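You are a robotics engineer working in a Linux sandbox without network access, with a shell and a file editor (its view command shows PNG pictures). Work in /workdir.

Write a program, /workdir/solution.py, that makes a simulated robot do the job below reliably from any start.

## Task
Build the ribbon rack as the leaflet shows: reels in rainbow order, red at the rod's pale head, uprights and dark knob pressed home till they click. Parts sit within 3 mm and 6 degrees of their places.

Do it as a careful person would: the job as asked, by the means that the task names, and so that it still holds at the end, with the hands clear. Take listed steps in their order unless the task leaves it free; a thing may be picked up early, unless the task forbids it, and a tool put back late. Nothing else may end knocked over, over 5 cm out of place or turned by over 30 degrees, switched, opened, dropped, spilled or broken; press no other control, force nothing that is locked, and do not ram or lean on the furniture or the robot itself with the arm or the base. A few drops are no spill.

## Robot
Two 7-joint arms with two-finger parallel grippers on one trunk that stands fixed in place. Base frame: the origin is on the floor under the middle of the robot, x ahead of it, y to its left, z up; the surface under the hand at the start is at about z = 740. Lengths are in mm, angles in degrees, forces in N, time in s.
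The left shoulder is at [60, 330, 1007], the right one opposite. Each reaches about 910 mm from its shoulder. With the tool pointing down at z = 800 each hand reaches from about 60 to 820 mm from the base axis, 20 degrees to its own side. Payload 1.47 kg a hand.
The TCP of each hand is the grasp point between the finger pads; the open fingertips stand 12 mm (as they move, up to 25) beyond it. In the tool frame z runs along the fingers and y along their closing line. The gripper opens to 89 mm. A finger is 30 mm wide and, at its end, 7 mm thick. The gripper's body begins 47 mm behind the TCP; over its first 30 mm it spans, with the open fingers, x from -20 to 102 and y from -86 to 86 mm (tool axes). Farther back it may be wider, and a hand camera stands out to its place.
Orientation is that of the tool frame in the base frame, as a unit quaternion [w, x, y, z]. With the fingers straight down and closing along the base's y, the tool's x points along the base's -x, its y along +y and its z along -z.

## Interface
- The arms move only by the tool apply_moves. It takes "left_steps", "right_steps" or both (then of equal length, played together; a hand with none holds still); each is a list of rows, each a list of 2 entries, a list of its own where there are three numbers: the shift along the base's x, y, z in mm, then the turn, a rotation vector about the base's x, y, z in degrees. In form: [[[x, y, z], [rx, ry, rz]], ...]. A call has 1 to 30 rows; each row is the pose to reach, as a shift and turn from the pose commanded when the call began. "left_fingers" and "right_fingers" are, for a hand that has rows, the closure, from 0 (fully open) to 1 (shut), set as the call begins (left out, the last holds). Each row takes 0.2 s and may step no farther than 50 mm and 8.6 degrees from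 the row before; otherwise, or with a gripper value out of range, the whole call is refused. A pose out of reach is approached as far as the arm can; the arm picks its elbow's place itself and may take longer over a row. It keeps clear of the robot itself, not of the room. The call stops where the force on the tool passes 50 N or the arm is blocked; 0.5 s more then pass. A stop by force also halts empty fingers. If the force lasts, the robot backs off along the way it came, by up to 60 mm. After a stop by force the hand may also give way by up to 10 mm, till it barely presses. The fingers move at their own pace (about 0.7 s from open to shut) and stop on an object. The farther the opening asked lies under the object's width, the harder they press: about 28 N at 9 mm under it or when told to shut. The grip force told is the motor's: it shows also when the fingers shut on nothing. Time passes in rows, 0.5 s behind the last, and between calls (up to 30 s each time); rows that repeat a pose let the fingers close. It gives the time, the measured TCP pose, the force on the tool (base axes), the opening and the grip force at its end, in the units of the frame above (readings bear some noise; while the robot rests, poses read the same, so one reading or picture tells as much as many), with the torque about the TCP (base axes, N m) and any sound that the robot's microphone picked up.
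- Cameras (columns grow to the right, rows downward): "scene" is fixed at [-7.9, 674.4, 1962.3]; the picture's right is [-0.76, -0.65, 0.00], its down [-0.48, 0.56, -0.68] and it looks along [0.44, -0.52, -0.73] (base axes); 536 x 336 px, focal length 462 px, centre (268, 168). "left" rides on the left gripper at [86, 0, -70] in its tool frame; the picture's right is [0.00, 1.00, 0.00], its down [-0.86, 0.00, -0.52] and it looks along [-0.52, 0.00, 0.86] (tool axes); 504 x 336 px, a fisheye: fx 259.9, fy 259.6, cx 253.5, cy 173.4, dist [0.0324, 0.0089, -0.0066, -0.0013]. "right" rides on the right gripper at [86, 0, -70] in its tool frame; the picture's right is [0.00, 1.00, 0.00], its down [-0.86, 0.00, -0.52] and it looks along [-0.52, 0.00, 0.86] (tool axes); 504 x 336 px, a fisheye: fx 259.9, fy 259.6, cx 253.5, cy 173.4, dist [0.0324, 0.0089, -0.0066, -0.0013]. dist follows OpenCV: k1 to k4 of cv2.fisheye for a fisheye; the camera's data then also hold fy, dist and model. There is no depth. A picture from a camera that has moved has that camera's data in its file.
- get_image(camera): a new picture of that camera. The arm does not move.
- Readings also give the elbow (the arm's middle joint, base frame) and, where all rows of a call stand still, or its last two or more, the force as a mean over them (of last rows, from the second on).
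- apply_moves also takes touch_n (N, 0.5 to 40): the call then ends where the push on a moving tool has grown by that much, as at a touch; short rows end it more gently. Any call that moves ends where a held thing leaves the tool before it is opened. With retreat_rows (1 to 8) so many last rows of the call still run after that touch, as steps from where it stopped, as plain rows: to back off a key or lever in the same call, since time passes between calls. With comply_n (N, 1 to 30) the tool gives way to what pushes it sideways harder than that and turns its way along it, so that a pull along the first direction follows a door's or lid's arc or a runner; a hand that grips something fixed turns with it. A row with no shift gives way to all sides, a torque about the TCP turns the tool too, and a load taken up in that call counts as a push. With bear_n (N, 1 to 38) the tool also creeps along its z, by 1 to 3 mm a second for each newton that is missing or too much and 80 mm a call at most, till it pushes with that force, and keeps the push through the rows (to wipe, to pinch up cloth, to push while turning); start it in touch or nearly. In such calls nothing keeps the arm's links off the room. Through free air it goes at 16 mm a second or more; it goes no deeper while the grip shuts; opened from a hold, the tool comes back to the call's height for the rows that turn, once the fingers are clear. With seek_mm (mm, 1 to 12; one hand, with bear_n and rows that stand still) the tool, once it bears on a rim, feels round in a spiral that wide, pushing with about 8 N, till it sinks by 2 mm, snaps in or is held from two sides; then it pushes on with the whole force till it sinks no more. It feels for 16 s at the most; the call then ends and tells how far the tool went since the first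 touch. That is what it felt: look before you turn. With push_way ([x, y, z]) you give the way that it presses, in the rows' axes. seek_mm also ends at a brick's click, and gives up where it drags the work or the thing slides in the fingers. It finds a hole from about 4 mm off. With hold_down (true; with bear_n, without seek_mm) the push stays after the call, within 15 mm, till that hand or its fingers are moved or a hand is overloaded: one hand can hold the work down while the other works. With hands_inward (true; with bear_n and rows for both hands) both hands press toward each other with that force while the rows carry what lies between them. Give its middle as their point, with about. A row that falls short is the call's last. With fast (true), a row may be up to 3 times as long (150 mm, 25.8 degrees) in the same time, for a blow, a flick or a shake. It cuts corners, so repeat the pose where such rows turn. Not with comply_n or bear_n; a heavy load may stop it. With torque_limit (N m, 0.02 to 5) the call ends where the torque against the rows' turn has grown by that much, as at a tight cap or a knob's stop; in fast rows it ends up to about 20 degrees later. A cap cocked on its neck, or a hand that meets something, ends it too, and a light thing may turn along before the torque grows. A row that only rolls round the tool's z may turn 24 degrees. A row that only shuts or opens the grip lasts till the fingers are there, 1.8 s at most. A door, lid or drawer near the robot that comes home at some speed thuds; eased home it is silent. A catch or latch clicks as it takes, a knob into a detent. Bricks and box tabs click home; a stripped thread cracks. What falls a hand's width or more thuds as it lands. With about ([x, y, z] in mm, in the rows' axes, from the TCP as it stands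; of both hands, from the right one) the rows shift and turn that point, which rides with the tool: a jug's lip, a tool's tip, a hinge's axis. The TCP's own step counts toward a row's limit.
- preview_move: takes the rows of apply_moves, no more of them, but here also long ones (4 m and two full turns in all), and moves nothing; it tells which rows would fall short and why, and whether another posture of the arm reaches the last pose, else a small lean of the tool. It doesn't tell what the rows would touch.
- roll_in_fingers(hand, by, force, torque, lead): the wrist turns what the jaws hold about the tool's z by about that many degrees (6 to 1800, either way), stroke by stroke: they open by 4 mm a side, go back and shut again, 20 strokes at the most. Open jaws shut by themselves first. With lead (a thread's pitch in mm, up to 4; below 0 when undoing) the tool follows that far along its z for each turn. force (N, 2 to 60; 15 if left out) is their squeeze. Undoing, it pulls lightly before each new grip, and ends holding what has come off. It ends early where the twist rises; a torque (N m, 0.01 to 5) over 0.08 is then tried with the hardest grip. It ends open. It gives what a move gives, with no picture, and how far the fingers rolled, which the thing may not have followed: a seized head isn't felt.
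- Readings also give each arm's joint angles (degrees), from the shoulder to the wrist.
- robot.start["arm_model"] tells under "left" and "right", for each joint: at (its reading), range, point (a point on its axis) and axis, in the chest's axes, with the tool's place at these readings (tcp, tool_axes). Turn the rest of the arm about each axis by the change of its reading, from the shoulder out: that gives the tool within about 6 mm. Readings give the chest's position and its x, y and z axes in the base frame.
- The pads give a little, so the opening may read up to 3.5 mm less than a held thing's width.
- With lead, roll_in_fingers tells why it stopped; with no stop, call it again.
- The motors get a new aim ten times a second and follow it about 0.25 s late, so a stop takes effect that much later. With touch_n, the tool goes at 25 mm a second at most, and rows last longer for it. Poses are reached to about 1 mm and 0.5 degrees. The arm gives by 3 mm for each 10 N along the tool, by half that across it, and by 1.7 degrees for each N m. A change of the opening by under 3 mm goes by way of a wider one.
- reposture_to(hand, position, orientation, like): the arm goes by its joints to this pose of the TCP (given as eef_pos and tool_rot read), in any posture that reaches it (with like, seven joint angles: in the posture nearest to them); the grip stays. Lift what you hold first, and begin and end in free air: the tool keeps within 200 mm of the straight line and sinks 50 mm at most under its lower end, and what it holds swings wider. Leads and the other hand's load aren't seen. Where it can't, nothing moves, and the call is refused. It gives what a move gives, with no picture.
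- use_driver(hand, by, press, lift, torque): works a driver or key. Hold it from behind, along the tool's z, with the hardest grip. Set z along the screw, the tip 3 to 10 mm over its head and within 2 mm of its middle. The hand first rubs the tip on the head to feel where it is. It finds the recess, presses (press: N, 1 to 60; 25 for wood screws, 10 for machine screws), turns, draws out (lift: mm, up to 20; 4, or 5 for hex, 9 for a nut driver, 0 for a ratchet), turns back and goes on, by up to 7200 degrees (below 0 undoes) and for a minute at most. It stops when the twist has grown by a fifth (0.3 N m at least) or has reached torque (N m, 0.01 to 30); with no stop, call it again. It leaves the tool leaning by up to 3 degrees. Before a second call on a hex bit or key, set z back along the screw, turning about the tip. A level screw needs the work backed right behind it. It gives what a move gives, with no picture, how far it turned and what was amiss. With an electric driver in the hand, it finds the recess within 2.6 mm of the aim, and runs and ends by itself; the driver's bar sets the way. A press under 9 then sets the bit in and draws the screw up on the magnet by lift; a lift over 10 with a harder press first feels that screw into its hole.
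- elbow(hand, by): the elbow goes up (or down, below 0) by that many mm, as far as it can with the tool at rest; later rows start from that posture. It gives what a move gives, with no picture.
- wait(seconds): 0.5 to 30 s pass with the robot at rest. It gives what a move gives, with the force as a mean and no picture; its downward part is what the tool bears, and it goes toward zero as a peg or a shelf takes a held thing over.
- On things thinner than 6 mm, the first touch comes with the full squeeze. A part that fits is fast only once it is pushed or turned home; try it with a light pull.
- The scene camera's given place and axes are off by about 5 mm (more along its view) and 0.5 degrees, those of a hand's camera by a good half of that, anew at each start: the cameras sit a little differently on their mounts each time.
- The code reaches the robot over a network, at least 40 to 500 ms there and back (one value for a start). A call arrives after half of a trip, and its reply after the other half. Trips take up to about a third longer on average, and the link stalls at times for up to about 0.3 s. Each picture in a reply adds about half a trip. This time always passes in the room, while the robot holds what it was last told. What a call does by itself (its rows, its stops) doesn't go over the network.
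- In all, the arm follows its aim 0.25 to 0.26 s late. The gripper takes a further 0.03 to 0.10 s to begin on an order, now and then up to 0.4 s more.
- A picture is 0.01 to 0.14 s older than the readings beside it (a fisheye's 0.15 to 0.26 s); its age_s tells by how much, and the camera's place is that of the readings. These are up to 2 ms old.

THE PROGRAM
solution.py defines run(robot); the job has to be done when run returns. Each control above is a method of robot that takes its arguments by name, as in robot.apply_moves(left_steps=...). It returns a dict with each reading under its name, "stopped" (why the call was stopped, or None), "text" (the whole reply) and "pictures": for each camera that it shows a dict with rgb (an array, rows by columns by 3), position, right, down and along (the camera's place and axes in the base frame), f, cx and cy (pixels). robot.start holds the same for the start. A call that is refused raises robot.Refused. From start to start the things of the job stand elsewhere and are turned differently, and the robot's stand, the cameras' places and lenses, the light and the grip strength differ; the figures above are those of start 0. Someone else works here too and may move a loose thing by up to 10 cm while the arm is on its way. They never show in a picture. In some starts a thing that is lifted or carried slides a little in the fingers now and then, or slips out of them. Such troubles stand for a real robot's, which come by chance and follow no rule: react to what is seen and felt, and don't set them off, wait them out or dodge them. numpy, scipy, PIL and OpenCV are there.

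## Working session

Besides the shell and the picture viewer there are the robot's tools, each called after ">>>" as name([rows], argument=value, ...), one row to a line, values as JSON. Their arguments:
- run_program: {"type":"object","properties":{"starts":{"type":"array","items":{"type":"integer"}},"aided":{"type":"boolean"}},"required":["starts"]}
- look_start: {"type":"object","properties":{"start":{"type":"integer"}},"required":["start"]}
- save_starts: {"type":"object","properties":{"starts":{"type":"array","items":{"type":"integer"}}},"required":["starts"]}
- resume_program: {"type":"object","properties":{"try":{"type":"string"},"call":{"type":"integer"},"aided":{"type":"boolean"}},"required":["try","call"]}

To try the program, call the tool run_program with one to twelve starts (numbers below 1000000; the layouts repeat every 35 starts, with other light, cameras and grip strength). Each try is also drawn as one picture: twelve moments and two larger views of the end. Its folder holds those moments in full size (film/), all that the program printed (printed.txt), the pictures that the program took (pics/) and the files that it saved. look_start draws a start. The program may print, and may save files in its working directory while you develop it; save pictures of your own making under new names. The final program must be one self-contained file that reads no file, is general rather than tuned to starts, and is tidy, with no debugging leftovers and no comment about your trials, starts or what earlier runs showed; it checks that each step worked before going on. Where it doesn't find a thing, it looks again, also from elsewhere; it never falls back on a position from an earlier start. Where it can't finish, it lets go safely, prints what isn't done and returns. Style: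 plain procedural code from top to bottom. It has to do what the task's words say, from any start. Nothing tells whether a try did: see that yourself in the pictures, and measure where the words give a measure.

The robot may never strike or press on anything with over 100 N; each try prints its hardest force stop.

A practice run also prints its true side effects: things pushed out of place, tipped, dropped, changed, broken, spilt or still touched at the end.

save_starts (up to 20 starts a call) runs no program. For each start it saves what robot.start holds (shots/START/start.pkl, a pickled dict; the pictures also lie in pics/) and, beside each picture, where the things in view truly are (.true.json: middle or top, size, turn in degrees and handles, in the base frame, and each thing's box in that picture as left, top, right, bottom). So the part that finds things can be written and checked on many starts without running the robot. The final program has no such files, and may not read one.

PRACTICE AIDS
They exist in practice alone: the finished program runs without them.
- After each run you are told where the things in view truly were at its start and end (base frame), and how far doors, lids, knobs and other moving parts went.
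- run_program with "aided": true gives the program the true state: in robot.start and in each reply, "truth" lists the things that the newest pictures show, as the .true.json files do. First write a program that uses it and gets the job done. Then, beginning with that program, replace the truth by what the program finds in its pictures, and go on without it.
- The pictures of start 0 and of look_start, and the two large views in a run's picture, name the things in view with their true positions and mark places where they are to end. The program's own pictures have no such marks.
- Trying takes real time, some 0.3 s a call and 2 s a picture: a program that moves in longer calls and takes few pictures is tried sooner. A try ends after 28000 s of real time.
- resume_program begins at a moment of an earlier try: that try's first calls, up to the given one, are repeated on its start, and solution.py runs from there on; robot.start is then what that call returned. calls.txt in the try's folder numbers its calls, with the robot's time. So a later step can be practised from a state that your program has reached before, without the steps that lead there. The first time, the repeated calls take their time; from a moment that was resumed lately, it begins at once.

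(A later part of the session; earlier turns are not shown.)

```bash
cd /workdir; cat src/a_shapes.py src/b_vision.py
```

```text
"""Builds the ribbon rack of the leaflet: base, uprights, reels, rod, knob.

The parts are found by fitting their shapes to the pictures of the hand cameras.
Lengths are in mm, angles in degrees; a pose is a 4 x 4 matrix in the base frame.
The own frame of every part has x along the rod, toward the rod's head, and z up.
"""
import cv2
import numpy as np
from scipy.spatial.transform import Rotation

X, Y, Z = np.eye(3)
HANDS = ("left", "right")
RAINBOW = ("red", "orange", "yellow", "green", "blue", "purple")

TABLE_Z = 740.0
BOARD_THICK = 8.7
PLATE_TOP = 20.0        # heights above the foot of the rack's base
AXIS_HEIGHT = 59.0
SLOT_X = 85.0           # from the middle of the base to each upright
REEL_PITCH = 26.0
ROD_LENGTH = 194.5      # from under the head to the end of the brass tip
OPEN = 89.0

WORLD = {}              # name -> thing: its kind, its colour and its pose
ROBOT = {}              # the link, the last readings and what is known of each hand


class Trouble(Exception):
    """A step did not work; the text says why."""


# ---------------------------------------------------------------- poses

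def pose(place=(0, 0, 0), axes=np.eye(3)):
    T = np.eye(4)
    T[:3, :3], T[:3, 3] = axes, place
    return T


def twist(vector):
    return Rotation.from_rotvec(vector, degrees=True).as_matrix()


def turn(axis, angle):
    return pose(axes=twist(np.asarray(axis, float) * angle))


def turn_between(T, goal):
    """The rotation vector, in the base frame, that takes T's axes to the goal's."""
    return Rotation.from_matrix(goal[:3, :3] @ T[:3, :3].T).as_rotvec(degrees=True)


def inverse(T):
    return pose(-T[:3, 3] @ T[:3, :3], T[:3, :3].T)


def carry(T, points):
    return np.asarray(points, float) @ T[:3, :3].T + T[:3, 3]


def shifted(T, shift):
    return pose(T[:3, 3] + shift, T[:3, :3])


def length(vectors):
    return np.linalg.norm(vectors, axis=-1)


def unit(vectors):
    return vectors / (length(vectors)[..., None] + 1e-12)


def angle_between(a, b):
    return np.degrees(np.arccos(np.clip(unit(a) @ unit(b), -1, 1)))


def heading(vector):
    return np.degrees(np.arctan2(vector[1], vector[0]))


def pointing(azimuth, tilt, camera_under=False):
    """Tool axes that point down, raised by tilt toward the azimuth."""
    down = pose(axes=np.diag([1.0, -1.0, -1.0]))
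    return turn(Z, azimuth) @ turn(Y, -tilt) @ down @ turn(Z, 180 * camera_under)


# ---------------------------------------------------------------- solids

def block(x, y, z, cuts=(), radius=0.0):
    """A convex solid: a box, less what lies beyond the cuts and a radius round the x axis."""
    box = np.sort(np.array([x, y, z], float))
    planes = [np.r_[sign * axis, sign * box[i, (sign + 1) // 2]]
              for i, axis in enumerate((X, Y, Z)[:1 if radius else 3]) for sign in (-1, 1)]
    planes += [np.r_[unit(np.array(n, float)), unit(np.array(n, float)) @ at] for n, at in cuts]
    return {"planes": np.array(planes), "radius": radius, "box": box}


def drum(x, radius):
    return block(x, (-radius, radius), (-radius, radius), radius=radius)


SOLIDS = {
    "board": [block((-360, 360), (-160, 160), (-BOARD_THICK, 0))],
    "table": [block((-630, 630), (-380, 420), (-60, -BOARD_THICK))],
    "leaflet": [block((-213, 213), (-380, -168), (-9, 260), [((0, 265, 193), (0, -168, -9))])],
    "walls": [block((-900, 900), (-600, -375), (-700, 900)), block((-900, -625), (-600, 900), (-700, 900)),
              block((630, 900), (-600, 120), (-700, 420))],
    "base": [block((-115, 115), (-45, 45), (0, PLATE_TOP))]
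            + [block((-78, 78), (0, 22 * s), (PLATE_TOP - 1, 39), [((0, -s, 1.85), (0, 0, 26.9))]) for s in (-1, 1)],
    "holder": [block((-55, 55), (-32, 32), (0, 18))],
    "cradle": [block((-65, 65), (-18, 18), (0, 6))]
              + [block((53 * s, 65 * s), (-18, 18), (0, 20)) for s in (-1, 1)]
              + [block((53 * s, 65 * s), (6 * t, 18 * t), (0, 27)) for s in (-1, 1) for t in (-1, 1)],
    "upright": [drum((-6, 6), 21), block((-6, 6), (-21, 21), (-39, 0)), block((-6, 6), (-15, 15), (-54, -38))],
    "reel": [drum((-12.5, -10.7), 28), drum((10.7, 12.5), 28), drum((-11, 11), 26)],
    "rod": [drum((0, 16), 13), drum((2, 13), 15), drum((-184.5, 0), 5), drum((-ROD_LENGTH, -184), 3)],
    "knob": [drum((-9, 9), 12), drum((-6, 9), 15)],
}


def thing(kind, T, colour=None):
    colours = {"board": "grey", "upright": "walnut", "knob": "walnut"}
    return {"kind": kind, "T": T, "colour": colour or colours.get(kind, "wood"), "solids": SOLIDS[kind]}


def finger_reach(gap):
    """How far the fingertips stand beyond the TCP; they swing on links of 55 mm."""
    return np.sqrt(55.0 ** 2 - (35.5 - (OPEN - gap) / 2) ** 2) - 30.0


def finger_solids(gap):
    tip, pad = finger_reach(gap), gap / 2
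    return [block((-15, 15), (s * pad, s * (pad + thick)), (tip - 46, tip - short))
            for s in (-1, 1) for thick, short in ((7, 0), (13, 14))]


def hand_solids(gap):
    """The links of the fingers, the gripper's body and the camera on its stalk."""
    tip, pad, knuckle = finger_reach(gap), gap / 2, 86 - 0.3 * (OPEN - gap)
    links = [block((-14, 14), (s * pad, s * knuckle), (-70, tip - 30), [((0, s, 1), (0, s * knuckle, -46))])
             for s in (-1, 1)]
    body = block((-38, 38), (-54, 54), (-155, -43), [((s, 0, 0.16), (24 * s, 0, -43)) for s in (-1, 1)])
    camera = block((73, 112), (-16, 16), (-102, -63), [((-0.52, 0, 0.86), (86, 0, -70)), ((0.86, 0, 0.52), (102, 0, -64))])
    return links + [body, camera, block((-59, -30), (-22, 22), (-118, -77)), block((35, 80), (-8, 8), (-128, -92))]


def depth(solid, points):
    """The distance of points from a solid; below 0 inside it."""
    beyond = points @ solid["planes"][:, :3].T - solid["planes"][:, 3]
    if solid["radius"]:
        beyond = np.c_[beyond, length(points[:, 1:]) - solid["radius"]]
    return length(np.maximum(beyond, 0)) + np.minimum(beyond.max(1), 0)


def bounds(solids):
    boxes = np.array([solid["box"] for solid in solids])
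    return boxes[:, :, 0].min(0), boxes[:, :, 1].max(0)


def distance(points, things, horizon=200.0):
    """The distance of each point from the nearest of the things, up to the horizon."""
    nearest = np.full(len(points), horizon)
    for item in things:
        local = carry(inverse(item["T"]), points)
        low, high = bounds(item["solids"])
        near = np.flatnonzero(((local > low - horizon) & (local < high + horizon)).all(1))
        for solid in item["solids"] if len(near) else ():
            nearest[near] = np.minimum(nearest[near], depth(solid, local[near]))
    return nearest


def skin(solids, spacing=9.0):
    """Points spread over the surfaces of solids."""
    found = []
    for solid in solids:
        lines = [np.linspace(a, b, 2 + int((b - a) / spacing)) for a, b in solid["box"]]
        points = np.stack(np.meshgrid(*lines), -1).reshape(-1, 3)
        if solid["radius"]:
            points[:, 1:] *= np.minimum(1, solid["radius"] / (length(points[:, 1:]) + 1e-9))[:, None]
        for plane in solid["planes"][6:]:
            points -= np.outer(np.maximum(points @ plane[:3] - plane[3], 0), plane[:3])
        found.append(points[np.abs(depth(solid, points)) < 0.5])
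    return np.concatenate(found)


def first_hit(origin, rays, things, swell=0.0):
    """The multiple of each ray from the origin at which it first meets one of the things."""
    first = np.full(len(rays), np.inf)
    for item in things:
        start, ways = carry(inverse(item["T"]), origin), rays @ item["T"][:3, :3]
        for solid in item["solids"]:
            normals, offsets = solid["planes"][:, :3], solid["planes"][:, 3]
            rate = ways @ normals.T + 1e-12
            at = (offsets + swell - normals @ start) / rate
            enter, leave = np.where(rate < 0, at, 0).max(1), np.where(rate > 0, at, np.inf).min(1)
            if solid["radius"]:
                a, b = (ways[:, 1:] ** 2).sum(1) + 1e-12, ways[:, 1:] @ start[1:]
                root = np.sqrt(np.maximum(b * b - a * (start[1:] @ start[1:] - (solid["radius"] + swell) ** 2), 0))
                enter, leave = np.maximum(enter, (-b - root) / a), np.minimum(leave, (-b + root) / a)
            first = np.where((enter < leave) & (leave > 0), np.minimum(first, enter), first)
    return first


# ---------------------------------------------------------------- edges, as points with tangents

def line(a, b, spacing=4.0):
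    a, b = np.array(a, float), np.array(b, float)
    count = max(2, int(length(b - a) / spacing))
    return np.c_[a + np.outer((np.arange(count) + 0.5) / count, b - a), np.tile(unit(b - a), (count, 1))]


def circle(x, radius, span=360, spacing=3.5):
    count = max(8, int(radius * np.radians(span) / spacing))
    angles = np.radians(span) * (np.arange(count) + 0.5) / count
    cos, sin = np.cos(angles), np.sin(angles)
    return np.c_[0 * cos + x, radius * cos, radius * sin, 0 * cos, -sin, cos]


def flanks(eye, x, radius, spacing=2.5):
    """The two lines along which a drum turns away from the eye."""
    away = max(length(eye[1:]), radius + 1e-6)
    toward = np.r_[0, eye[1:]] / away
    side = np.cross(X, toward) * radius * np.sqrt(1 - (radius / away) ** 2)
    return [line(X * x[0] + rim, X * x[1] + rim, spacing) for rim in toward * radius ** 2 / away + np.outer((-1, 1), side)]


def frame(x, y, z, spacing=4.0):
    corners = [(x[0], y[0], z), (x[1], y[0], z), (x[1], y[1], z), (x[0], y[1], z)]
    return [line(corners[i - 1], corners[i], spacing) for i in range(4)]


def edges(kind, eye):
    """The edges of a part that a camera at eye, in the part's frame, may see."""
    both = [(s, t) for s in (-1, 1) for t in (-1, 1)]
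    if kind == "board":
        found = frame((-360, 360), (-160, 160), 0, 12)
    elif kind == "holder":
        found = frame((-55, 55), (-32, 32), 0) + frame((-55, 55), (-32, 32), 18)
    elif kind == "cradle":
        found = frame((-65, 65), (-18, 18), 0)
        found += sum((frame((53 * s, 65 * s), (6 * t, 18 * t), 27) for s, t in both), [])
    elif kind == "base":
        found = frame((-115, 115), (-45, 45), 0, 8) + frame((-115, 115), (-45, 45), PLATE_TOP)
        for s in (-1, 1):
            found += frame((78.7 * s, 91.3 * s), (-15.3, 15.3), PLATE_TOP, 3)
            found += [line((-78, 22 * s, z), (78, 22 * s, z), 10) for z in (PLATE_TOP, 38.8)]
        for s, t in both:
            found += [line((78 * s, 0, 26.9), (78 * s, 22 * t, 38.8)), line((115 * s, 45 * t, 0), (115 * s, 45 * t, PLATE_TOP))]
    elif kind == "upright":
        found = [circle(6 * s, 21, 180, 2.5) for s in (-1, 1)] + [rim for rim in flanks(eye, (-6, 6), 21, 1.5) if rim[0, 2] > 0]
        for s, t in both:
            outline = [(21, 0), (21, -39), (15, -39), (15, -54), (0, -54)]
            found += [line((6 * s, a[0] * t, a[1]), (6 * s, b[0] * t, b[1]), 2.5) for a, b in zip(outline, outline[1:])]
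            found.append(line((0, 21 * t, -39), (6 * s, 21 * t, -39), 1.5))
            found.append(line((0, 15 * t, -54), (6 * s, 15 * t, -54), 1.5))
    elif kind == "reel":
        side = np.sign(eye[0])
        found = [circle(12.5 * side, 28), circle(12.5 * side, 15.15), circle(-12.5 * side, 28)]
        found += flanks(eye, (-10, 10), 26)
    elif kind == "rod":
        found = flanks(eye, (-182, -2), 5, 4) + flanks(eye, (2.5, 12.5), 15, 1.5) + flanks(eye, (-192.5, -185), 3, 1)
        found += [circle(0, 13), circle(16, 13), circle(-184.5, 4.3, spacing=1.5), circle(-ROD_LENGTH, 1.8, spacing=0.8)]
    else:
        found = [circle(-9, 12, spacing=2), circle(-6, 15, spacing=2), circle(9, 14.9, spacing=2), circle(9, 3.4, spacing=1)]
        found += flanks(eye, (-5.5, 8.5), 15, 2)
    return np.concatenate(found)


# ---------------------------------------------------------------- pictures

# Hue and its tolerance in the plane of log(red/green) and log(green/blue); least and most strength.
TINTS = {"red": (-5, 13, 0.55, 9), "orange": (54, 14, 0.68, 9), "yellow": (83, 13, 0.55, 9),
         "green": (146, 30, 0.35, 9), "blue": (-123, 25, 0.3, 9), "purple": (-64, 22, 0.45, 9),
         "wood": (56, 16, 0.25, 0.72), "walnut": (35, 17, 0.17, 0.65)}
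FREE = (30, 30, 30, 20, 20, 20)             # how far a fit may shift and turn a thing, along its own axes
LEVEL = (30, 30, 3, 0.001, 0.001, 20)
PINCHED = (8, 2, 8, 0.1, 5, 0.1)            # along the tool's axes: what flat pads leave free
FIXED = (0.001,) * 6


def make_view(hand, picture, hands):
    """A picture in neutral colours, with the camera's pose and the shapes of the hands."""
    rgb = np.asarray(picture["rgb"], np.float32)
    top, bottom = rgb.max(2), rgb.min(2)
    plain = (top - bottom < 0.3 * top) & (top > 50) & (top < 250)
    rgb = rgb / (np.median(rgb[plain], 0) if plain.any() else np.float32(150))
    red, green, blue = cv2.split(rgb)
    logs = np.log(cv2.GaussianBlur(rgb, (0, 0), 0.7) + 0.03)
    warm, yellow = logs[..., 0] - logs[..., 1], logs[..., 1] - logs[..., 2]
    axes = Rotation.from_matrix(np.array([picture[k] for k in ("right", "down", "along")]).T).as_matrix()
    return {"hand": hand, "eye": pose(picture["position"], axes), "hands": hands,
            "focal": np.array([picture["f"], picture.get("fy", picture["f"])]),
            "centre": np.array([picture["cx"], picture["cy"]]), "dist": np.array(picture["dist"]),
            "size": np.array(rgb.shape[1::-1]), "light": logs.max(2),
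            "contrast": cv2.merge([(red + green + blue) / 3, 1.5 * (red - green), 1.5 * (green - blue)]),
            "hue": np.degrees(np.arctan2(yellow, warm)), "strength": np.hypot(warm, yellow)}


def camera(view):
    hand = ROBOT[view["hand"]]
    return shifted(view["eye"] @ hand["mount"], hand["offset"])


def bend(view, angle):
    return angle * np.polyval(np.r_[view["dist"][::-1], 1], angle ** 2)


def project(view, points):
    local = carry(inverse(camera(view)), points)
    off_axis = np.arctan2(length(local[..., :2]), local[..., 2])
    bent = np.where(off_axis < 1.3, bend(view, off_axis), 3.0)
    return unit(local[..., :2]) * bent[..., None] * view["focal"] + view["centre"]


def rays_of(view, pixels):
    flat = (pixels - view["centre"]) / view["focal"]
    angles = np.linspace(0, 1.35, 200)
    off_axis = np.interp(length(flat), bend(view, angles), angles)
    return np.c_[unit(flat) * np.sin(off_axis)[:, None], np.cos(off_axis)] @ camera(view)[:3, :3].T


def in_picture(view, pixels):
    return ((pixels > 3) & (pixels < view["size"] - 4)).all(-1) & (length(pixels - view["centre"]) < 285)


def sample(image, pixels):
    """The picture's values at a table of pixels."""
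    return cv2.remap(image, pixels.astype(np.float32), None, cv2.INTER_LINEAR, borderMode=cv2.BORDER_REPLICATE)


def tint(view, colour):
    """1 where the picture has that colour, else 0; the label of a reel counts as its colour."""
    if colour not in view:
        if colour == "grey":
            mask = (view["strength"] < 0.2) & (view["light"] > -1.2)
            plain = view["light"][mask]
            mask &= view["light"] < np.percentile(plain, 90) - 0.3
< truncated lines 338-350 >
...2.convexHull(outline), 1)
        view[colour] = mask.astype(np.float32)
    return view[colour]


def in_sight(view, points, blockers):
    eye = camera(view)[:3, 3]
    return ((first_hit(eye, points - eye, blockers, -0.2) > 1)
            & (first_hit(eye, points - eye, view["hands"], 2.0) > 1))


def neighbours(item, without=()):
    """The known things that may hide a part of this one."""
    return [other for name, other in WORLD.items() if name not in without and other is not item and not other.get("lost")
            and other["kind"] not in ("table", "walls", "leaflet", "heap", "board")
            and length(other["T"][:3, 3] - item["T"][:3, 3]) < (450 if item["kind"] == "board" else 240)]


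# ---------------------------------------------------------------- fitting shapes to pictures

def find_edges(view, pixels, normals, reach):
    """How far along each normal the picture has an edge, and how strong that is."""
    steps = np.arange(-reach - 1.5, reach + 1.51, 0.25)
    values = sample(view["contrast"], pixels[:, None] + normals[:, None] * steps[:, None])
    slope, steps = length(values[:, 8:] - values[:, :-8]), steps[4:-4]
    peaks = np.zeros_like(slope)
    peaks[:, 1:-1] = slope[:, 1:-1] * ((slope[:, 1:-1] >= slope[:, :-2]) & (slope[:, 1:-1] >= slope[:, 2:]))
    best = np.argmax(peaks * np.exp(-0.5 * (steps / reach) ** 2), 1)
    weights = np.exp(-0.5 * ((steps - steps[best][:, None]) / 0.8) ** 2) * slope ** 4 + 1e-30
    return weights @ steps / weights.sum(1), peaks[np.arange(len(best)), best]


def match_edges(view, item, blockers, reach):
    """The visible edge points of a thing, their pixels per mm, misses in pixels and weights."""
    found = edges(item["kind"], carry(inverse(item["T"]), camera(view)[:3, 3]))
    points, tangents = carry(item["T"], found[:, :3]), found[:, 3:] @ item["T"][:3, :3].T
    keep = in_picture(view, project(view, points))
    keep[keep] = in_sight(view, points[keep], [item] + blockers)
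    points, tangents = points[keep], tangents[keep]
    if not len(points):
        return points, points, np.zeros(0), np.zeros(0)
    pixels = project(view, points)
    rates = np.stack([project(view, points + 0.1 * axis) - pixels for axis in (X, Y, Z)], -1) * 10
    normals = unit(np.einsum("nij,nj->ni", rates, tangents))[:, ::-1] * (1, -1)
    misses, strength = find_edges(view, pixels, normals, reach)
    return points, np.einsum("ni,nij->nj", normals, rates), misses, np.clip((strength - 0.04) / 0.16, 0, 1)


def fit(views, item, slack, reaches=(6, 4, 3, 2, 1.5, 1.5), without=(), calibrate=False, about=None):
    """Moves a thing, and with calibrate the camera on its mount, till edges and pictures agree.

    The slack is meant along the thing's own axes, or along those of the pose about.
    """
    hand = ROBOT[views[0]["hand"]]
    pivot = pose() if about is None else inverse(item["T"]) @ about
    stiffness = np.r_[slack, (6, 6, 8, 1, 1, 1) if calibrate else FIXED] ** -2.0
    moved = np.zeros(12)
    for reach in reaches:
        rows, misses, weights = [], [], []
        for view in views:
            points, rates, miss, weight = match_edges(view, item, neighbours(item, without), reach)
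            columns = []
            for T, sign in ((item["T"] @ pivot, 1), (camera(view), -1)):
                own = sign * rates @ T[:3, :3]
                columns += [own, np.radians(np.cross(carry(inverse(T), points), own))]
            rows.append(np.hstack(columns))
            misses.append(miss)
            weights.append(weight)
        rows, misses, weights = map(np.concatenate, (rows, misses, weights))
        step = np.zeros(12)
        for spread in (reach, reach / 2, reach / 4, reach / 5):
            trust = rows.T * weights / (1 + ((misses - rows @ step) / spread) ** 2) ** 2
            step = np.linalg.solve(trust @ rows + np.diag(stiffness), trust @ misses - stiffness * moved)
        moved += step
        item["T"] = item["T"] @ pivot @ pose(step[:3], twist(step[3:6])) @ inverse(pivot)
        if calibrate:
            hand["mount"] = hand["mount"] @ pose(step[6:9], twist(step[9:]))


def edge_score(views, item, without=()):
    """The share of a thing's visible edges, of every direction, that the pictures show where they belong."""
    matches = [match_edges(view, item, neighbours(item, without), 2) for view in views]
    rates, misses, weights = (np.concatenate([match[k] for match in matches]) for k in (1, 2, 3))
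    telling = unit(rates @ item["T"][:3, :3]) ** 2
    good = weights * np.exp(-0.5 * (misses / 0.6) ** 2)
    overall = good.sum() / (len(misses) + 10)
    return float(((good @ telling + 3 * overall) / (telling.sum(0) + 3)).min() + overall) / 2


def colour_score(view, item, without=()):
    """How well a thing's outline covers its colour, and the shift in mm that would improve on it."""
    low, high = bounds(item["solids"])
    corners = np.stack(np.meshgrid(*np.c_[low - 8, (low + high) / 2, high + 8]), -1).reshape(-1, 3)
    corners = np.clip(project(view, carry(item["T"], corners)), 0, view["size"] - 1).astype(int)
    low, high = corners.min(0), corners.max(0) + 1
    stride = 1 + int(np.sqrt(np.prod(high - low)) / 70)
    grid = np.stack(np.meshgrid(*(np.arange(a, b, stride) for a, b in zip(low, high))), -1)
    pixels, eye = grid.reshape(-1, 2), camera(view)[:3, 3]
    rays = rays_of(view, pixels)
    hit = first_hit(eye, rays, [item])
    far = length(item["T"][:3, 3] - eye)
    others = np.minimum(first_hit(eye, rays, neighbours(item, without), 1.0), first_hit(eye, rays, view["hands"], 2.0))
    inside = np.isfinite(hit)
    size = 1 + 2 * int(np.ceil(7 * view["focal"][0] / far / stride))
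    around = cv2.dilate(inside.reshape(grid.shape[:2]).astype(np.uint8), np.ones((size, size), np.uint8)).ravel() > 0
    around &= in_picture(view, pixels) & (others >= hit)
    coloured = around & (tint(view, item["colour"])[pixels[:, 1], pixels[:, 0]] > 0)
    inside &= around
    if inside.sum() < 12 or coloured.sum() < 6:
        return 0.0, np.zeros(3)
    shift = far * (rays[coloured].mean(0) - rays[inside].mean(0))
    sight = unit(item["T"][:3, 3] - eye)
    return (inside & coloured).sum() / (inside | coloured).sum(), shift - sight * shift[2] / min(sight[2], -0.3)


def quality(views, item, without=()):
    """How sure it is that the thing is where its pose says, from 0 to 1."""
    return float(np.sqrt(max(colour_score(view, item, without)[0] for view in views) * edge_score(views, item, without)))


def seen_share(view, item, without=()):
    points = carry(item["T"], skin(item["solids"], 12))
    return (in_picture(view, project(view, points)) & in_sight(view, points, neighbours(item, without))).mean()


# ---------------------------------------------------------------- finding things

def ground_height(place):
    """The height of the board or the table under a place."""
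    board = WORLD["board"]["T"]
    on_board = (np.abs(carry(inverse(board), place)[:2]) < (360, 160)).all()
    return board[2, 3] - (0 if on_board else BOARD_THICK)


def plan_view(views, colour, height, cell, hidden_by):
    """A map from above of where that colour is at that height; gives the map and its places."""
    places = np.stack(np.meshgrid(np.arange(200, 1060, cell), np.arange(-720, 780, cell), height, indexing="ij"), -1)[:, :, 0]
    total, count = np.zeros(places.shape[:2]), np.zeros(places.shape[:2])
    for view in views:
        pixels, eye = project(view, places), camera(view)[:3, 3]
        seen = in_picture(view, pixels)
        seen[seen] = first_hit(eye, places[seen] - eye, hidden_by + view["hands"], 3.0) > 1
        weight = seen * ((eye[2] - height) / length(places - eye) ** 2) ** 3
        total += weight * sample(tint(view, colour), pixels)
        count += weight
    return (total / (count + 1e-30)).astype(np.float32), places


def likely_places(views, item, stances, hidden_by, count, cell=4.0):
    """The poses, of those stances, whose footprints best fit the colour map."""
    points = skin(item["solids"], cell / 2 if item["kind"] != "board" else cell)
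    radius = int(length(points).max() / cell) + 6
    found, maps = [], {}
    for stance in stances:
        body = carry(stance, points)
        height = 4 * round(0.25 * (0.3 * body[:, 2].min() + 0.7 * body[:, 2].max()))
        if height not in maps:
            maps[height] = plan_view(views, item["colour"], height, cell, hidden_by)
        colours, places = maps[height]
        foot = np.zeros((2 * radius + 1,) * 2, np.uint8)
        foot[tuple((np.round(body[:, :2] / cell).astype(int) + radius).T)] = 1
        foot = cv2.morphologyEx(foot, cv2.MORPH_CLOSE, np.ones((3, 3), np.uint8))
        ring = cv2.dilate(foot, np.ones((9, 9), np.uint8)) - cv2.dilate(foot, np.ones((3, 3), np.uint8))
        scores = cv2.filter2D(colours, -1, foot / foot.sum() - 0.8 * ring / ring.sum(), borderType=cv2.BORDER_CONSTANT)
        peaks = np.argwhere((scores > 0.25) & (scores >= cv2.dilate(scores, np.ones((11, 11), np.uint8))))
        found += [(scores[i, j], shifted(stance, places[i, j] * (1, 1, 0))) for i, j in peaks]
    chosen = []
    for _, T in sorted(found, key=lambda entry: -entry[0]):
        if len(chosen) < count and all(length(T[:3, 3] - other[:3, 3]) > 15 or length(turn_between(T, other)) > 25 for other in chosen):
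            chosen.append(T)
    return chosen


def stances_of(kind):
    """The usual ways, and the other ways, in which a part can lie on a level surface."""
    def all_round(T, step, span=360):
        return [turn(Z, angle) @ T for angle in range(0, span, step)]

    if kind == "reel":
        return [pose((0, 0, 12.5)) @ turn(Y, 90)], all_round(pose((0, 0, 28)), 20, 180)
    if kind == "knob":
        return [pose((0, 0, 9)) @ turn(Y, 90)], all_round(pose((0, 0, 15)), 30)
    if kind == "rod":
        return all_round(pose((0, 0, 14.9)) @ turn(Y, -3.1), 4), []
    if kind == "upright":
        return all_round(pose((0, 0, 6)) @ turn(Y, 90), 12), all_round(pose((0, 0, 21)) @ turn(X, 90), 15)
    return all_round(pose(), 5, 180), []


def settle_fit(views, item, without):
    """Refines a rough pose; tries the tilts that a part may have on the board's edge, too."""
    views = [view for view in views if seen_share(view, item, without) > 0.3]
    if not views:
        return 0.0
    views = sorted(views, key=lambda view: length(camera(view)[:3, 3] - item["T"][:3, 3]))[:3]
    starts = [item["T"]]
    local = carry(inverse(WORLD["board"]["T"]), item["T"][:3, 3])
    tilt, span = {"reel": (14, 30), "knob": (24, 16), "base": (8, 60)}.get(item["kind"], (0, 0))
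    for axis, edge in ((0, 360), (1, 160)):
        if abs(abs(local[axis]) - edge) < span + 5:
            hinge = np.cross(Z, WORLD["board"]["T"][:3, axis] * np.sign(local[axis]))
            place = np.r_[item["T"][:2, 3], item["T"][2, 3] - ground_height(item["T"][:3, 3]) + WORLD["board"]["T"][2, 3] - 3]
            starts.append(pose(place, twist(hinge * tilt) @ item["T"][:3, :3]))
    results = []
    for start in starts:
        item["T"] = start
        for _ in range(3 if item["kind"] in ("reel", "knob") else 0):
            item["T"] = shifted(item["T"], colour_score(views[0], item, without)[1])
        slack = (10, 10, 10, 6, 6, 6) if len(views) > 1 or len(starts) > 1 else (5, 5, 5, 1, 1, 1)
        if item["kind"] in ("base", "holder", "cradle") and start is starts[0]:
            slack = LEVEL
        fit(views, item, slack, (4, 3, 2, 1.5, 1.5) if item["kind"] in ("reel", "knob") else (8, 6, 4, 3, 2, 1.5), without)
        results.append((quality(views, item, without), item["T"]))
    score, item["T"] = max(results, key=lambda result: result[0])
    return score


def search(views, name, kind, colour=None, least=0.5):
    """Looks for a loose part all over the table, first lying as it usually does; gives its thing, or None."""
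    hidden_by = [other for key, other in WORLD.items()
                 if key != name and not other.get("lost") and other["kind"] not in ("board", "table", "heap")]
    item = thing(kind, pose(), colour)
    level = WORLD["board"]["T"][2, 3]
    best = (least, None)
    for doubt, stances in zip((0, 0.08), stances_of(kind)):
        for T in likely_places(views[:2], item, [shifted(T, Z * level) for T in stances], hidden_by, 4, 4.0 if kind == "base" else 3.0):
            item["T"] = shifted(T, Z * (ground_height(T[:3, 3]) - level))
            best = max(best, (settle_fit(views, item, [name]) - doubt, item["T"]), key=lambda result: result[0])
            if best[0] > 0.7:
                break
        if best[0] > 0.7:
            break
    return None if best[1] is None else thing(kind, best[1], colour)


def set_room(board):
    """The table, the leaflet and the walls go with the board."""
    WORLD["board"] = board
    for kind in ("table", "leaflet", "walls"):
        WORLD[kind] = thing(kind, board["T"])


def find_board(views):
    board = thing("board", pose())
    stances = [pose((0, 0, TABLE_Z + BOARD_THICK)) @ turn(Z, 90 + angle) for angle in range(-12, 13, 2)]
    best = (0.08, None)
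    for board["T"] in likely_places(views, board, stances, [], 2, 6.0):
        fit(views, board, (30, 30, 0.001, 0.001, 0.001, 5), (10, 7, 5, 3, 2))
        best = max(best, (edge_score(views, board), board["T"]), key=lambda result: result[0])
    return None if best[1] is None else thing("board", best[1])


def find_heaps(views):
    """Other things beside the board, such as cloth, as columns that hold all that is coloured there."""
    board = WORLD["board"]["T"]
    known = [item for item in WORLD.values() if item["kind"] not in ("board", "table", "heap")]
    cells = np.stack(np.meshgrid(np.arange(-600, 601, 30), np.arange(-345, 390, 30), np.arange(10, 111, 20), indexing="ij"), -1)
    points = carry(board, cells.reshape(-1, 3))
    filled, looks = distance(points, known, 40.0) > 14, np.zeros(len(points))
    for view in views:
        pixels, eye = project(view, points), camera(view)[:3, 3]
        seen = in_picture(view, pixels) & (first_hit(eye, points - eye, view["hands"], 4.0) > 1)
        wide = cv2.morphologyEx(tint(view, "any"), cv2.MORPH_CLOSE, np.ones((17, 17), np.uint8))
        filled &= ~seen | (sample(cv2.dilate(wide, np.ones((5, 5), np.uint8)), pixels[None])[0] > 0.5)
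        looks += seen & np.isinf(first_hit(eye, points - eye, [item for item in known if item["kind"] != "walls"], 8.0))
    filled = (filled & (looks > 0)).reshape(cells.shape[:3])
    filled &= (np.abs(cells[..., 0]) > 375) & filled[:, :, :1]
    columns = [block((x - 15, x + 15), (y - 15, y + 15), (-10, cells[i, j, filled[i, j], 2].max() + 5))
               for i, j in np.argwhere(filled.any(2)) for x, y in [cells[i, j, 0, :2]]]
    for side in (-1, 1):
        solids = [column for column in columns if column["box"][0, 0] * side > 0]
        if solids:
            WORLD["heap %d" % side] = {"kind": "heap", "T": board, "colour": "any", "solids": solids}
```

```bash
cd /workdir; sed -n 60,90p src/b_vision.py; cat src/c_arm.py
```

```text
    """The picture's values at a table of pixels."""
    return cv2.remap(image, pixels.astype(np.float32), None, cv2.INTER_LINEAR, borderMode=cv2.BORDER_REPLICATE)


def tint(view, colour):
    """1 where the picture has that colour, else 0; the label of a reel counts as its colour."""
    if colour not in view:
        if colour == "grey":
            mask = (view["strength"] < 0.2) & (view["light"] > -1.2)
            plain = view["light"][mask]
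            mask &= view["light"] < np.percentile(plain, 90) - 0.3
        elif colour == "any":
            mask = (view["strength"] > 0.4) & (view["light"] > -1.6)
        else:
            hue, tolerance, least, most = TINTS[colour]
            mask = (np.abs((view["hue"] - hue + 180) % 360 - 180) < tolerance)
            mask &= (view["strength"] > least) & (view["strength"] < most)
            if colour == "walnut":
                dark = (view["light"] < -0.75) & (np.abs(view["hue"] - 45) < 25) & (view["strength"] > least)
                mask = (mask | dark) & (view["light"] < 0) & (view["light"] > -2.2)
        mask = cv2.morphologyEx(mask.astype(np.uint8), cv2.MORPH_OPEN, np.ones((2, 2), np.uint8), anchor=(0, 0))
        if colour in RAINBOW:
            for outline in cv2.findContours(mask, cv2.RETR_EXTERNAL, cv2.CHAIN_APPROX_SIMPLE)[0]:
                cv2.fillConvexPoly(mask, cv2.convexHull(outline), 1)
        view[colour] = mask.astype(np.float32)
    return view[colour]


def in_sight(view, points, blockers):
    eye = camera(view)[:3, 3]
    return ((first_hit(eye, points - eye, blockers, -0.2) > 1)

# ---------------------------------------------------------------- the arms' postures

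SEEDS = np.array([[swing, 15, -swing / 2, 110, roll, 55, spin]
                  for swing in (-35, 10, 45) for roll, spin in ((-70, -60), (-70, 90), (0, 0), (70, -90), (70, 60))], float)
BALL_RADII = np.array([75, 60, 62, 68, 72, 48, 48, 52, 55, 68, 42, 28.0])


def arm_pose(hand, joints):
    """The tool's place and axes, and the joints' points and axes, for rows of joint angles."""
    model = ROBOT["model"][hand]
    R = np.tile(ROBOT["chest"][:3, :3], (len(joints), 1, 1))
    shift = np.tile(ROBOT["chest"][:3, 3], (len(joints), 1))
    points, axes = [], []
    for axis, point, angle in zip(unit(np.array(model["axis"])), model["point"], np.radians(joints - model["at"]).T):
        points.append(R @ point + shift)
        axes.append(R @ axis)
        cross = np.cross(np.eye(3), axis)
        R = R @ (np.eye(3) + np.multiply.outer(np.sin(angle), cross) + np.multiply.outer(1 - np.cos(angle), cross @ cross))
        shift = points[-1] - R @ point
    return R @ model["tcp"] + shift, R @ np.array(model["tool_axes"]).T, np.stack(points, 1), np.stack(axes, 1)


def solve_arm(hand, goals, joints, rounds=40):
    """Joint angles that reach the goals, from those given on; and by how much each misses."""
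    low, high = np.array(ROBOT["model"][hand]["range"]).T
    for i in range(rounds):
        place, R, points, axes = arm_pose(hand, joints)
        miss = np.c_[(goals[:, :3, 3] - place) / 300, Rotation.from_matrix(goals[:, :3, :3] @ R.transpose(0, 2, 1)).as_rotvec()]
        rates = np.concatenate([np.cross(axes, place[:, None] - points) / 300, axes], 2)
        damping = np.eye(6) * (1e-2 if i < rounds // 2 else 2e-4)
        step = (rates @ np.linalg.solve(rates.transpose(0, 2, 1) @ rates + damping, miss[..., None]))[..., 0]
        step *= np.minimum(1, 0.35 / (np.abs(step).max(1, keepdims=True) + 1e-9))
        joints = np.clip(joints + np.degrees(step), low + 5, high - 5)
    return joints, 300 * length(miss)


def arm_balls(hand, joints):
    """The middles of the balls that hold the arm from the elbow on, and then the gripper."""
    place, R, points, _ = arm_pose(hand, joints)
    elbow, wrist = points[:, 3], points[:, 5]
    on_tool = [(0, 0, -165), (0, 0, -205), (0, 0, -245), (0, 0, -275), (0, 0, -85), (0, 0, -10), (90, 0, -82)]
    return np.stack([elbow + share * (wrist - elbow) for share in (0, 0.3, 0.55, 0.8, 1)] + [place + R @ point for point in on_tool], 1)


def other_hand(hand):
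    return HANDS[hand == "left"]


def obstacles(without=()):
    return [item for name, item in WORLD.items() if name not in without]


def arms_apart(hand, joints, others):
    """The least gap to the other arm in any of its postures (others), for rows of joint angles."""
    theirs = arm_balls(other_hand(hand), np.array(others))
    apart = length(arm_balls(hand, joints)[:, None, :, None] - theirs[:, None]) - BALL_RADII[:, None] - BALL_RADII
    return apart.min((1, 2, 3))


def arm_room(hand, joints, without, others):
    """The least gap between the arm and the things, or the other arm, for rows of joint angles."""
    balls = arm_balls(hand, joints)[:, :9]
    room = distance(balls.reshape(-1, 3), obstacles(without), 140.0).reshape(-1, 9) - BALL_RADII[:9]
    return np.minimum(room.min(1), arms_apart(hand, joints, others))


def posture_cost(hand, joints, without, others):
    """Low for a high elbow, a bent arm, joints far from their ends and room all round."""
    low, high = np.array(ROBOT["model"][hand]["range"]).T
    spare = np.minimum(joints - low, high - joints)
    points = arm_pose(hand, joints)[2]
    shoulder, elbow, wrist = points[:, 0], points[:, 3], points[:, 5]
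    swivel = np.degrees(np.arcsin(np.abs((unit(np.cross(Z, wrist - shoulder)) * unit(np.cross(
        unit(wrist - shoulder), np.cross(elbow - shoulder, unit(wrist - shoulder))))).sum(1)).clip(0, 1)))
    room = arm_room(hand, joints, without, others)
    return (swivel / 12 + (np.maximum(0, 30 - spare) ** 2).sum(1) / 60 + np.maximum(0, 62 - joints[:, 3]) ** 2 / 50
            + np.maximum(0, joints[:, 3] - 145) / 3 + np.maximum(0, 25 - joints[:, 5]) / 10
            + np.maximum(0, shoulder[:, 2] + 80 - elbow[:, 2]) / 15 + np.abs(joints[:, [2, 4, 6]]).sum(1) / 150
            + np.maximum(0, 40 - room) ** 2 / 100 + 3000 * (room < 0))


def postures(hand, chains, without=(), near=None, alone=False):
    """For each chain of tool poses, the best joint angles along it and their cost; over 1000 where there are none.

    The way from the posture that it is to be near, or else from the present one, counts as a cost.
    The other arm counts as it stands and as it is about to stand; with alone, as if it were parked.
    """
    chains, other = np.array(chains), other_hand(hand)
    others = [ROBOT[other]["home"]] if alone else [joints_of(other), *ROBOT[other]["ahead"]]
    near = joints_of(hand) if near is None else near
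    seeds = np.r_[SEEDS, near[None]]
    joints, found, costs = np.tile(seeds, (len(chains), 1)), [], np.zeros(len(chains) * len(seeds))
    for goals in chains.transpose(1, 0, 2, 3):
        joints, miss = solve_arm(hand, np.repeat(goals, len(seeds), 0), joints, 20 if found else 40)
        costs += 2000 * (miss > 1) + length(joints - (found[-1] if found else near)) / 40
        if (costs < 1000).any():
            costs[costs < 1000] += posture_cost(hand, joints[costs < 1000], without, others) / chains.shape[1]
        found.append(joints)
    best = costs.reshape(len(chains), -1).argmin(1) + len(seeds) * np.arange(len(chains))
    return np.stack(found, 1)[best], costs[best]


def hand_room(tools, gap, without=()):
    """The least gaps of the fingers, and of the rest of the hand, to the things, for tool poses."""
    tools = np.array(tools)
    rooms = []
    for points in (skin(finger_solids(gap), 6), skin(hand_solids(gap), 13)):
        placed = np.einsum("nij,kj->nki", tools[:, :3, :3], points) + tools[:, None, :3, 3]
        rooms.append(distance(placed.reshape(-1, 3), obstacles(without), 30.0).reshape(len(tools), -1).min(1))
    return rooms


# ---------------------------------------------------------------- moving

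def call(name, **arguments):
    reply = getattr(ROBOT["link"], name)(**arguments)
    sounds = [line for line in reply["text"].splitlines() if line.startswith("heard")]
    ROBOT["clicks"] += any("snap" in sound or "click" in sound for sound in sounds)
    if "left_eef_pos" in reply:
        ROBOT["readings"] = reply
        for hand in HANDS:
            if ROBOT[hand]["load"]:
                WORLD[ROBOT[hand]["load"]]["T"] = tool_of(hand) @ ROBOT[hand]["grip"]
    return reply


def reading(hand, what):
    return np.array(ROBOT["readings"][hand + "_" + what], float)


def tool_of(hand):
    return pose(reading(hand, "eef_pos") + ROBOT[hand]["offset"], Rotation.from_quat(np.roll(reading(hand, "tool_rot"), -1)).as_matrix())


def place_of(hand):
    return tool_of(hand)[:3, 3]


def joints_of(hand):
    return reading(hand, "joint angles")


def gap_of(hand):
    return float(reading(hand, "finger_gap"))


def play(hand, rows, gap=None, **options):
    """Sends rows of shifts and turns, and maybe an opening of the fingers, to one hand; gives the reply."""
    options[hand + "_steps"] = np.array(rows).tolist()
    if gap is not None:
        options[hand + "_fingers"] = float(np.clip(1 - gap / OPEN, 0, 1))
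    return call("apply_moves", **options)


def move(hand, shift=(0, 0, 0), rotation=(0, 0, 0), stride=30.0, rest=0, **options):
    """Shifts and turns the tool along a straight line; gives the reply."""
    shift, rotation = np.array(shift, float), np.array(rotation, float)
    count = int(np.clip(np.ceil(max(length(shift) / stride, length(rotation) / 6)), 1, 30 - rest))
    shares = [(i + 1) / count for i in range(count)] + [1] * rest
    reply = play(hand, [(shift * share, rotation * share) for share in shares], **options)
    aim, share = ROBOT[hand]["aim"], 1.0
    if reply["stopped"] and length(shift) > 0:
        share = np.clip((place_of(hand) - aim[:3, 3]) @ shift / (shift @ shift), 0, 1)
    aim = pose(aim[:3, 3] + share * shift, twist(share * rotation) @ aim[:3, :3])
    lost = "bear_n" in options or "measured one" in reply["text"] or length(aim[:3, 3] - place_of(hand)) > 5
    ROBOT[hand]["aim"] = tool_of(hand) if lost else aim
    return reply


def move_to(hand, goal, **options):
    """Moves the tool to a pose; a turn that is within the arm's own error is left out."""
    aim = ROBOT[hand]["aim"]
    rotation = turn_between(aim, goal)
    return move(hand, goal[:3, 3] - aim[:3, 3], rotation * (length(rotation) > 0.3), **options)


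def settle(hand, goal, tolerance, free=np.zeros(3)):
    """Corrects the tool's place by its readings; a miss along the free way does not count."""
    for _ in range(6):
        miss = goal[:3, 3] - place_of(hand)
        if length(miss - free * (miss @ free)) < tolerance:
            break
        move(hand, 0.7 * miss)


def set_fingers(hand, gap):
    move(hand, rest=3, gap=gap)
    return gap_of(hand)


def path_room(hand, start, end, without):
    """The least gap round arm, hand and load while the joints turn evenly from start to end."""
    joints = np.linspace(start, end, 16)[1:-1]
    tools = [pose(place, R) for place, R in zip(*arm_pose(hand, joints)[:2])]
    rooms = [arm_room(hand, joints, without, [joints_of(other_hand(hand))]).min(), np.min(hand_room(tools, gap_of(hand), without))]
    load = ROBOT[hand]["load"]
    if load:
        points = carry(ROBOT[hand]["grip"], skin(WORLD[load]["solids"], 15))
        rooms.append(distance(np.concatenate([carry(T, points) for T in tools]), obstacles(without), 30.0).min())
    return min(rooms)


def swing(hand, goal, joints):
    """One move by the joints; tells whether the tool got there."""
    orientation = np.roll(Rotation.from_matrix(goal[:3, :3]).as_quat(), 1)
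    try:
        reply = call("reposture_to", hand=hand, position=(goal[:3, 3] - ROBOT[hand]["offset"]).tolist(), orientation=orientation.tolist(), like=joints.tolist())
    except ROBOT["link"].Refused:
        return False
    arrived = not reply["stopped"] and length(place_of(hand) - goal[:3, 3]) < 5
    ROBOT[hand]["aim"] = goal if arrived else tool_of(hand)
    return arrived


def home_pose(hand):
    """A place for the hand high up on its own side, before the board."""
    side = 1 if hand == "left" else -1
    return shifted(pointing(0, 5), (380, 355 * side, 1050))


def travel(hand, goal, planned=None):
    """Takes the tool through free air to a pose, in the planned posture if that fits."""
    load = ROBOT[hand]["load"]
    without = [load] if load else []
    if planned is not None:
        (joints,), (miss,) = solve_arm(hand, goal[None], planned[None], 20)
    if planned is None or miss > 1:
        ((joints,),), (cost,) = postures(hand, [[goal]], without, alone=not ROBOT[other_hand(hand)]["load"])
        if cost > 1000:
            raise Trouble("the %s hand cannot reach where it has to go" % hand)
        make_way(hand, [joints])
    for _ in range(3):
        now = joints_of(hand)
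        for _, route in routes_between(hand, now, goal, joints, without)[:3]:
            if all(swing(hand, stop, way) for stop, way in route):
                return
            if load and not holding(hand):
                raise Trouble("the %s left the fingers" % load)
            if length(joints_of(hand) - now) > 3:
                break
        else:
            move(hand, Z * 40)
    raise Trouble("the %s hand did not get where it had to go" % hand)


def routes_between(hand, now, goal, joints, without):
    """The direct way and ways over higher stops: for each a cost, and its poses with their joint angles; the best first."""
    enough = 11 if ROBOT[hand]["load"] else 22
    middle = (now + joints) / 2
    place, R = (part[0] for part in arm_pose(hand, middle[None])[:2])
    stops = [pose(place + (-back, 0, up), R) for back, up in ((0, 25), (0, 60), (50, 60), (60, 120), (130, 170))]
    ways, misses = solve_arm(hand, np.array(stops + [home_pose(hand)]), np.array([middle] * 5 + [ROBOT[hand]["home"]]))
    routes = [[(goal, joints)]]
    routes += [[(stop, way), (goal, joints)] for stop, way, miss in zip(stops + [home_pose(hand)], ways, misses) if miss < 1]
    costs = []
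    for rank, route in enumerate(routes):
        chain = [now] + [way for _, way in route]
        if costs and min(costs) <= rank:
            costs.append(rank + enough)
        else:
            costs.append(rank + max(0, *(enough - path_room(hand, a, b, without) for a, b in zip(chain, chain[1:]))))
    return [(costs[i], routes[i]) for i in np.argsort(costs)]


def make_way(hand, joints):
    """Parks the other hand, if it is empty and near these postures of this one."""
    other = other_hand(hand)
    if not ROBOT[other]["load"] and arms_apart(hand, np.array(joints), [joints_of(other)]).min() < 20:
        park(other)


def rise(hand, height):
    """Lifts the tool straight up to that height above the board."""
    up = TABLE_Z + BOARD_THICK + height - place_of(hand)[2]
    if up > 3:
        move(hand, Z * up)


def park(hand):
    """Takes a hand out of the way."""
    ROBOT[hand]["ahead"] = []
    if length(place_of(hand) - home_pose(hand)[:3, 3]) > 20:
        rise(hand, 150)
        travel(hand, home_pose(hand), ROBOT[hand]["home"])


def holding(hand):
    return abs(gap_of(hand) - ROBOT[hand]["width"]) < 5


def look(*hands):
    """Pictures from the cameras of these hands, once the arms have come to rest."""
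    call("wait", seconds=0.5)
    views = []
    for hand in hands:
        picture = call("get_image", camera=hand)["pictures"][hand]
        other = other_hand(hand)
        shapes = [{"T": tool_of(hand), "solids": finger_solids(gap_of(hand)) + hand_solids(gap_of(hand))[:3]},
                  {"T": tool_of(other), "solids": finger_solids(gap_of(other)) + hand_solids(gap_of(other))
                   + [block((-45, 45), (-45, 45), (-320, -150))]}]
        views.append(make_view(hand, picture, shapes))
    return views


def looking_at(place, far, azimuth, tilt, above):
    """The tool pose that has the place so many degrees above the middle of the picture."""
    T = pointing(azimuth, tilt)
    sight = twist(Y * (above - 31.3)) @ Z
    return shifted(T, place - T[:3, :3] @ (np.array([86, 0, -70]) + far * sight))


def aim_camera(hand, place, far, azimuths, tilts, above=0):
    """Turns the camera on a place, from the best of these directions; tells whether the arm reaches one."""
    goals = [looking_at(place, far + more, azimuth, tilt, above) for more in (0, 40) for azimuth in azimuths for tilt in tilts]
    there = any(length(goal[:3, 3] - place_of(hand)) < 15 and length(turn_between(goal, tool_of(hand))) < 5 for goal in goals)
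    other = other_hand(hand)
    if there and arms_apart(hand, joints_of(hand)[None], [joints_of(other), *ROBOT[other]["ahead"]])[0] > 15:
        return True
    joints, costs = postures(hand, [[goal] for goal in goals])
    costs += 0.5 * np.arange(len(goals)) + 2 * np.maximum(0, 28 - np.minimum(*hand_room(goals, gap_of(hand))))
    best = (1000, None)
    for i in np.argsort(costs):
        if costs[i] + 3 < best[0]:
            way_cost = routes_between(hand, joints_of(hand), goals[i], joints[i, 0], [])[0][0]
            best = min(best, (costs[i] + way_cost + 1000 * (way_cost > 24), i), key=lambda option: option[0])
    if best[0] < 1000:
        travel(hand, goals[best[1]], joints[best[1], 0])
    return best[0] < 1000


def connect(robot):
    WORLD.clear()
    start = robot.start
    ROBOT.update(link=robot, readings=start, model=start["arm_model"], clicks=0,
                 chest=pose(start["chest position"], np.array(start["chest axes"]).T))
    for hand in HANDS:
        ROBOT[hand] = {"mount": pose(), "offset": np.zeros(3), "load": None, "grip": None, "width": OPEN, "ahead": [], "home": SEEDS[7]}
        ROBOT[hand]["aim"] = tool_of(hand)
    for hand in HANDS:
        ROBOT[hand]["home"] = postures(hand, [[home_pose(hand)]], near=SEEDS[7])[0][0, 0]
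```

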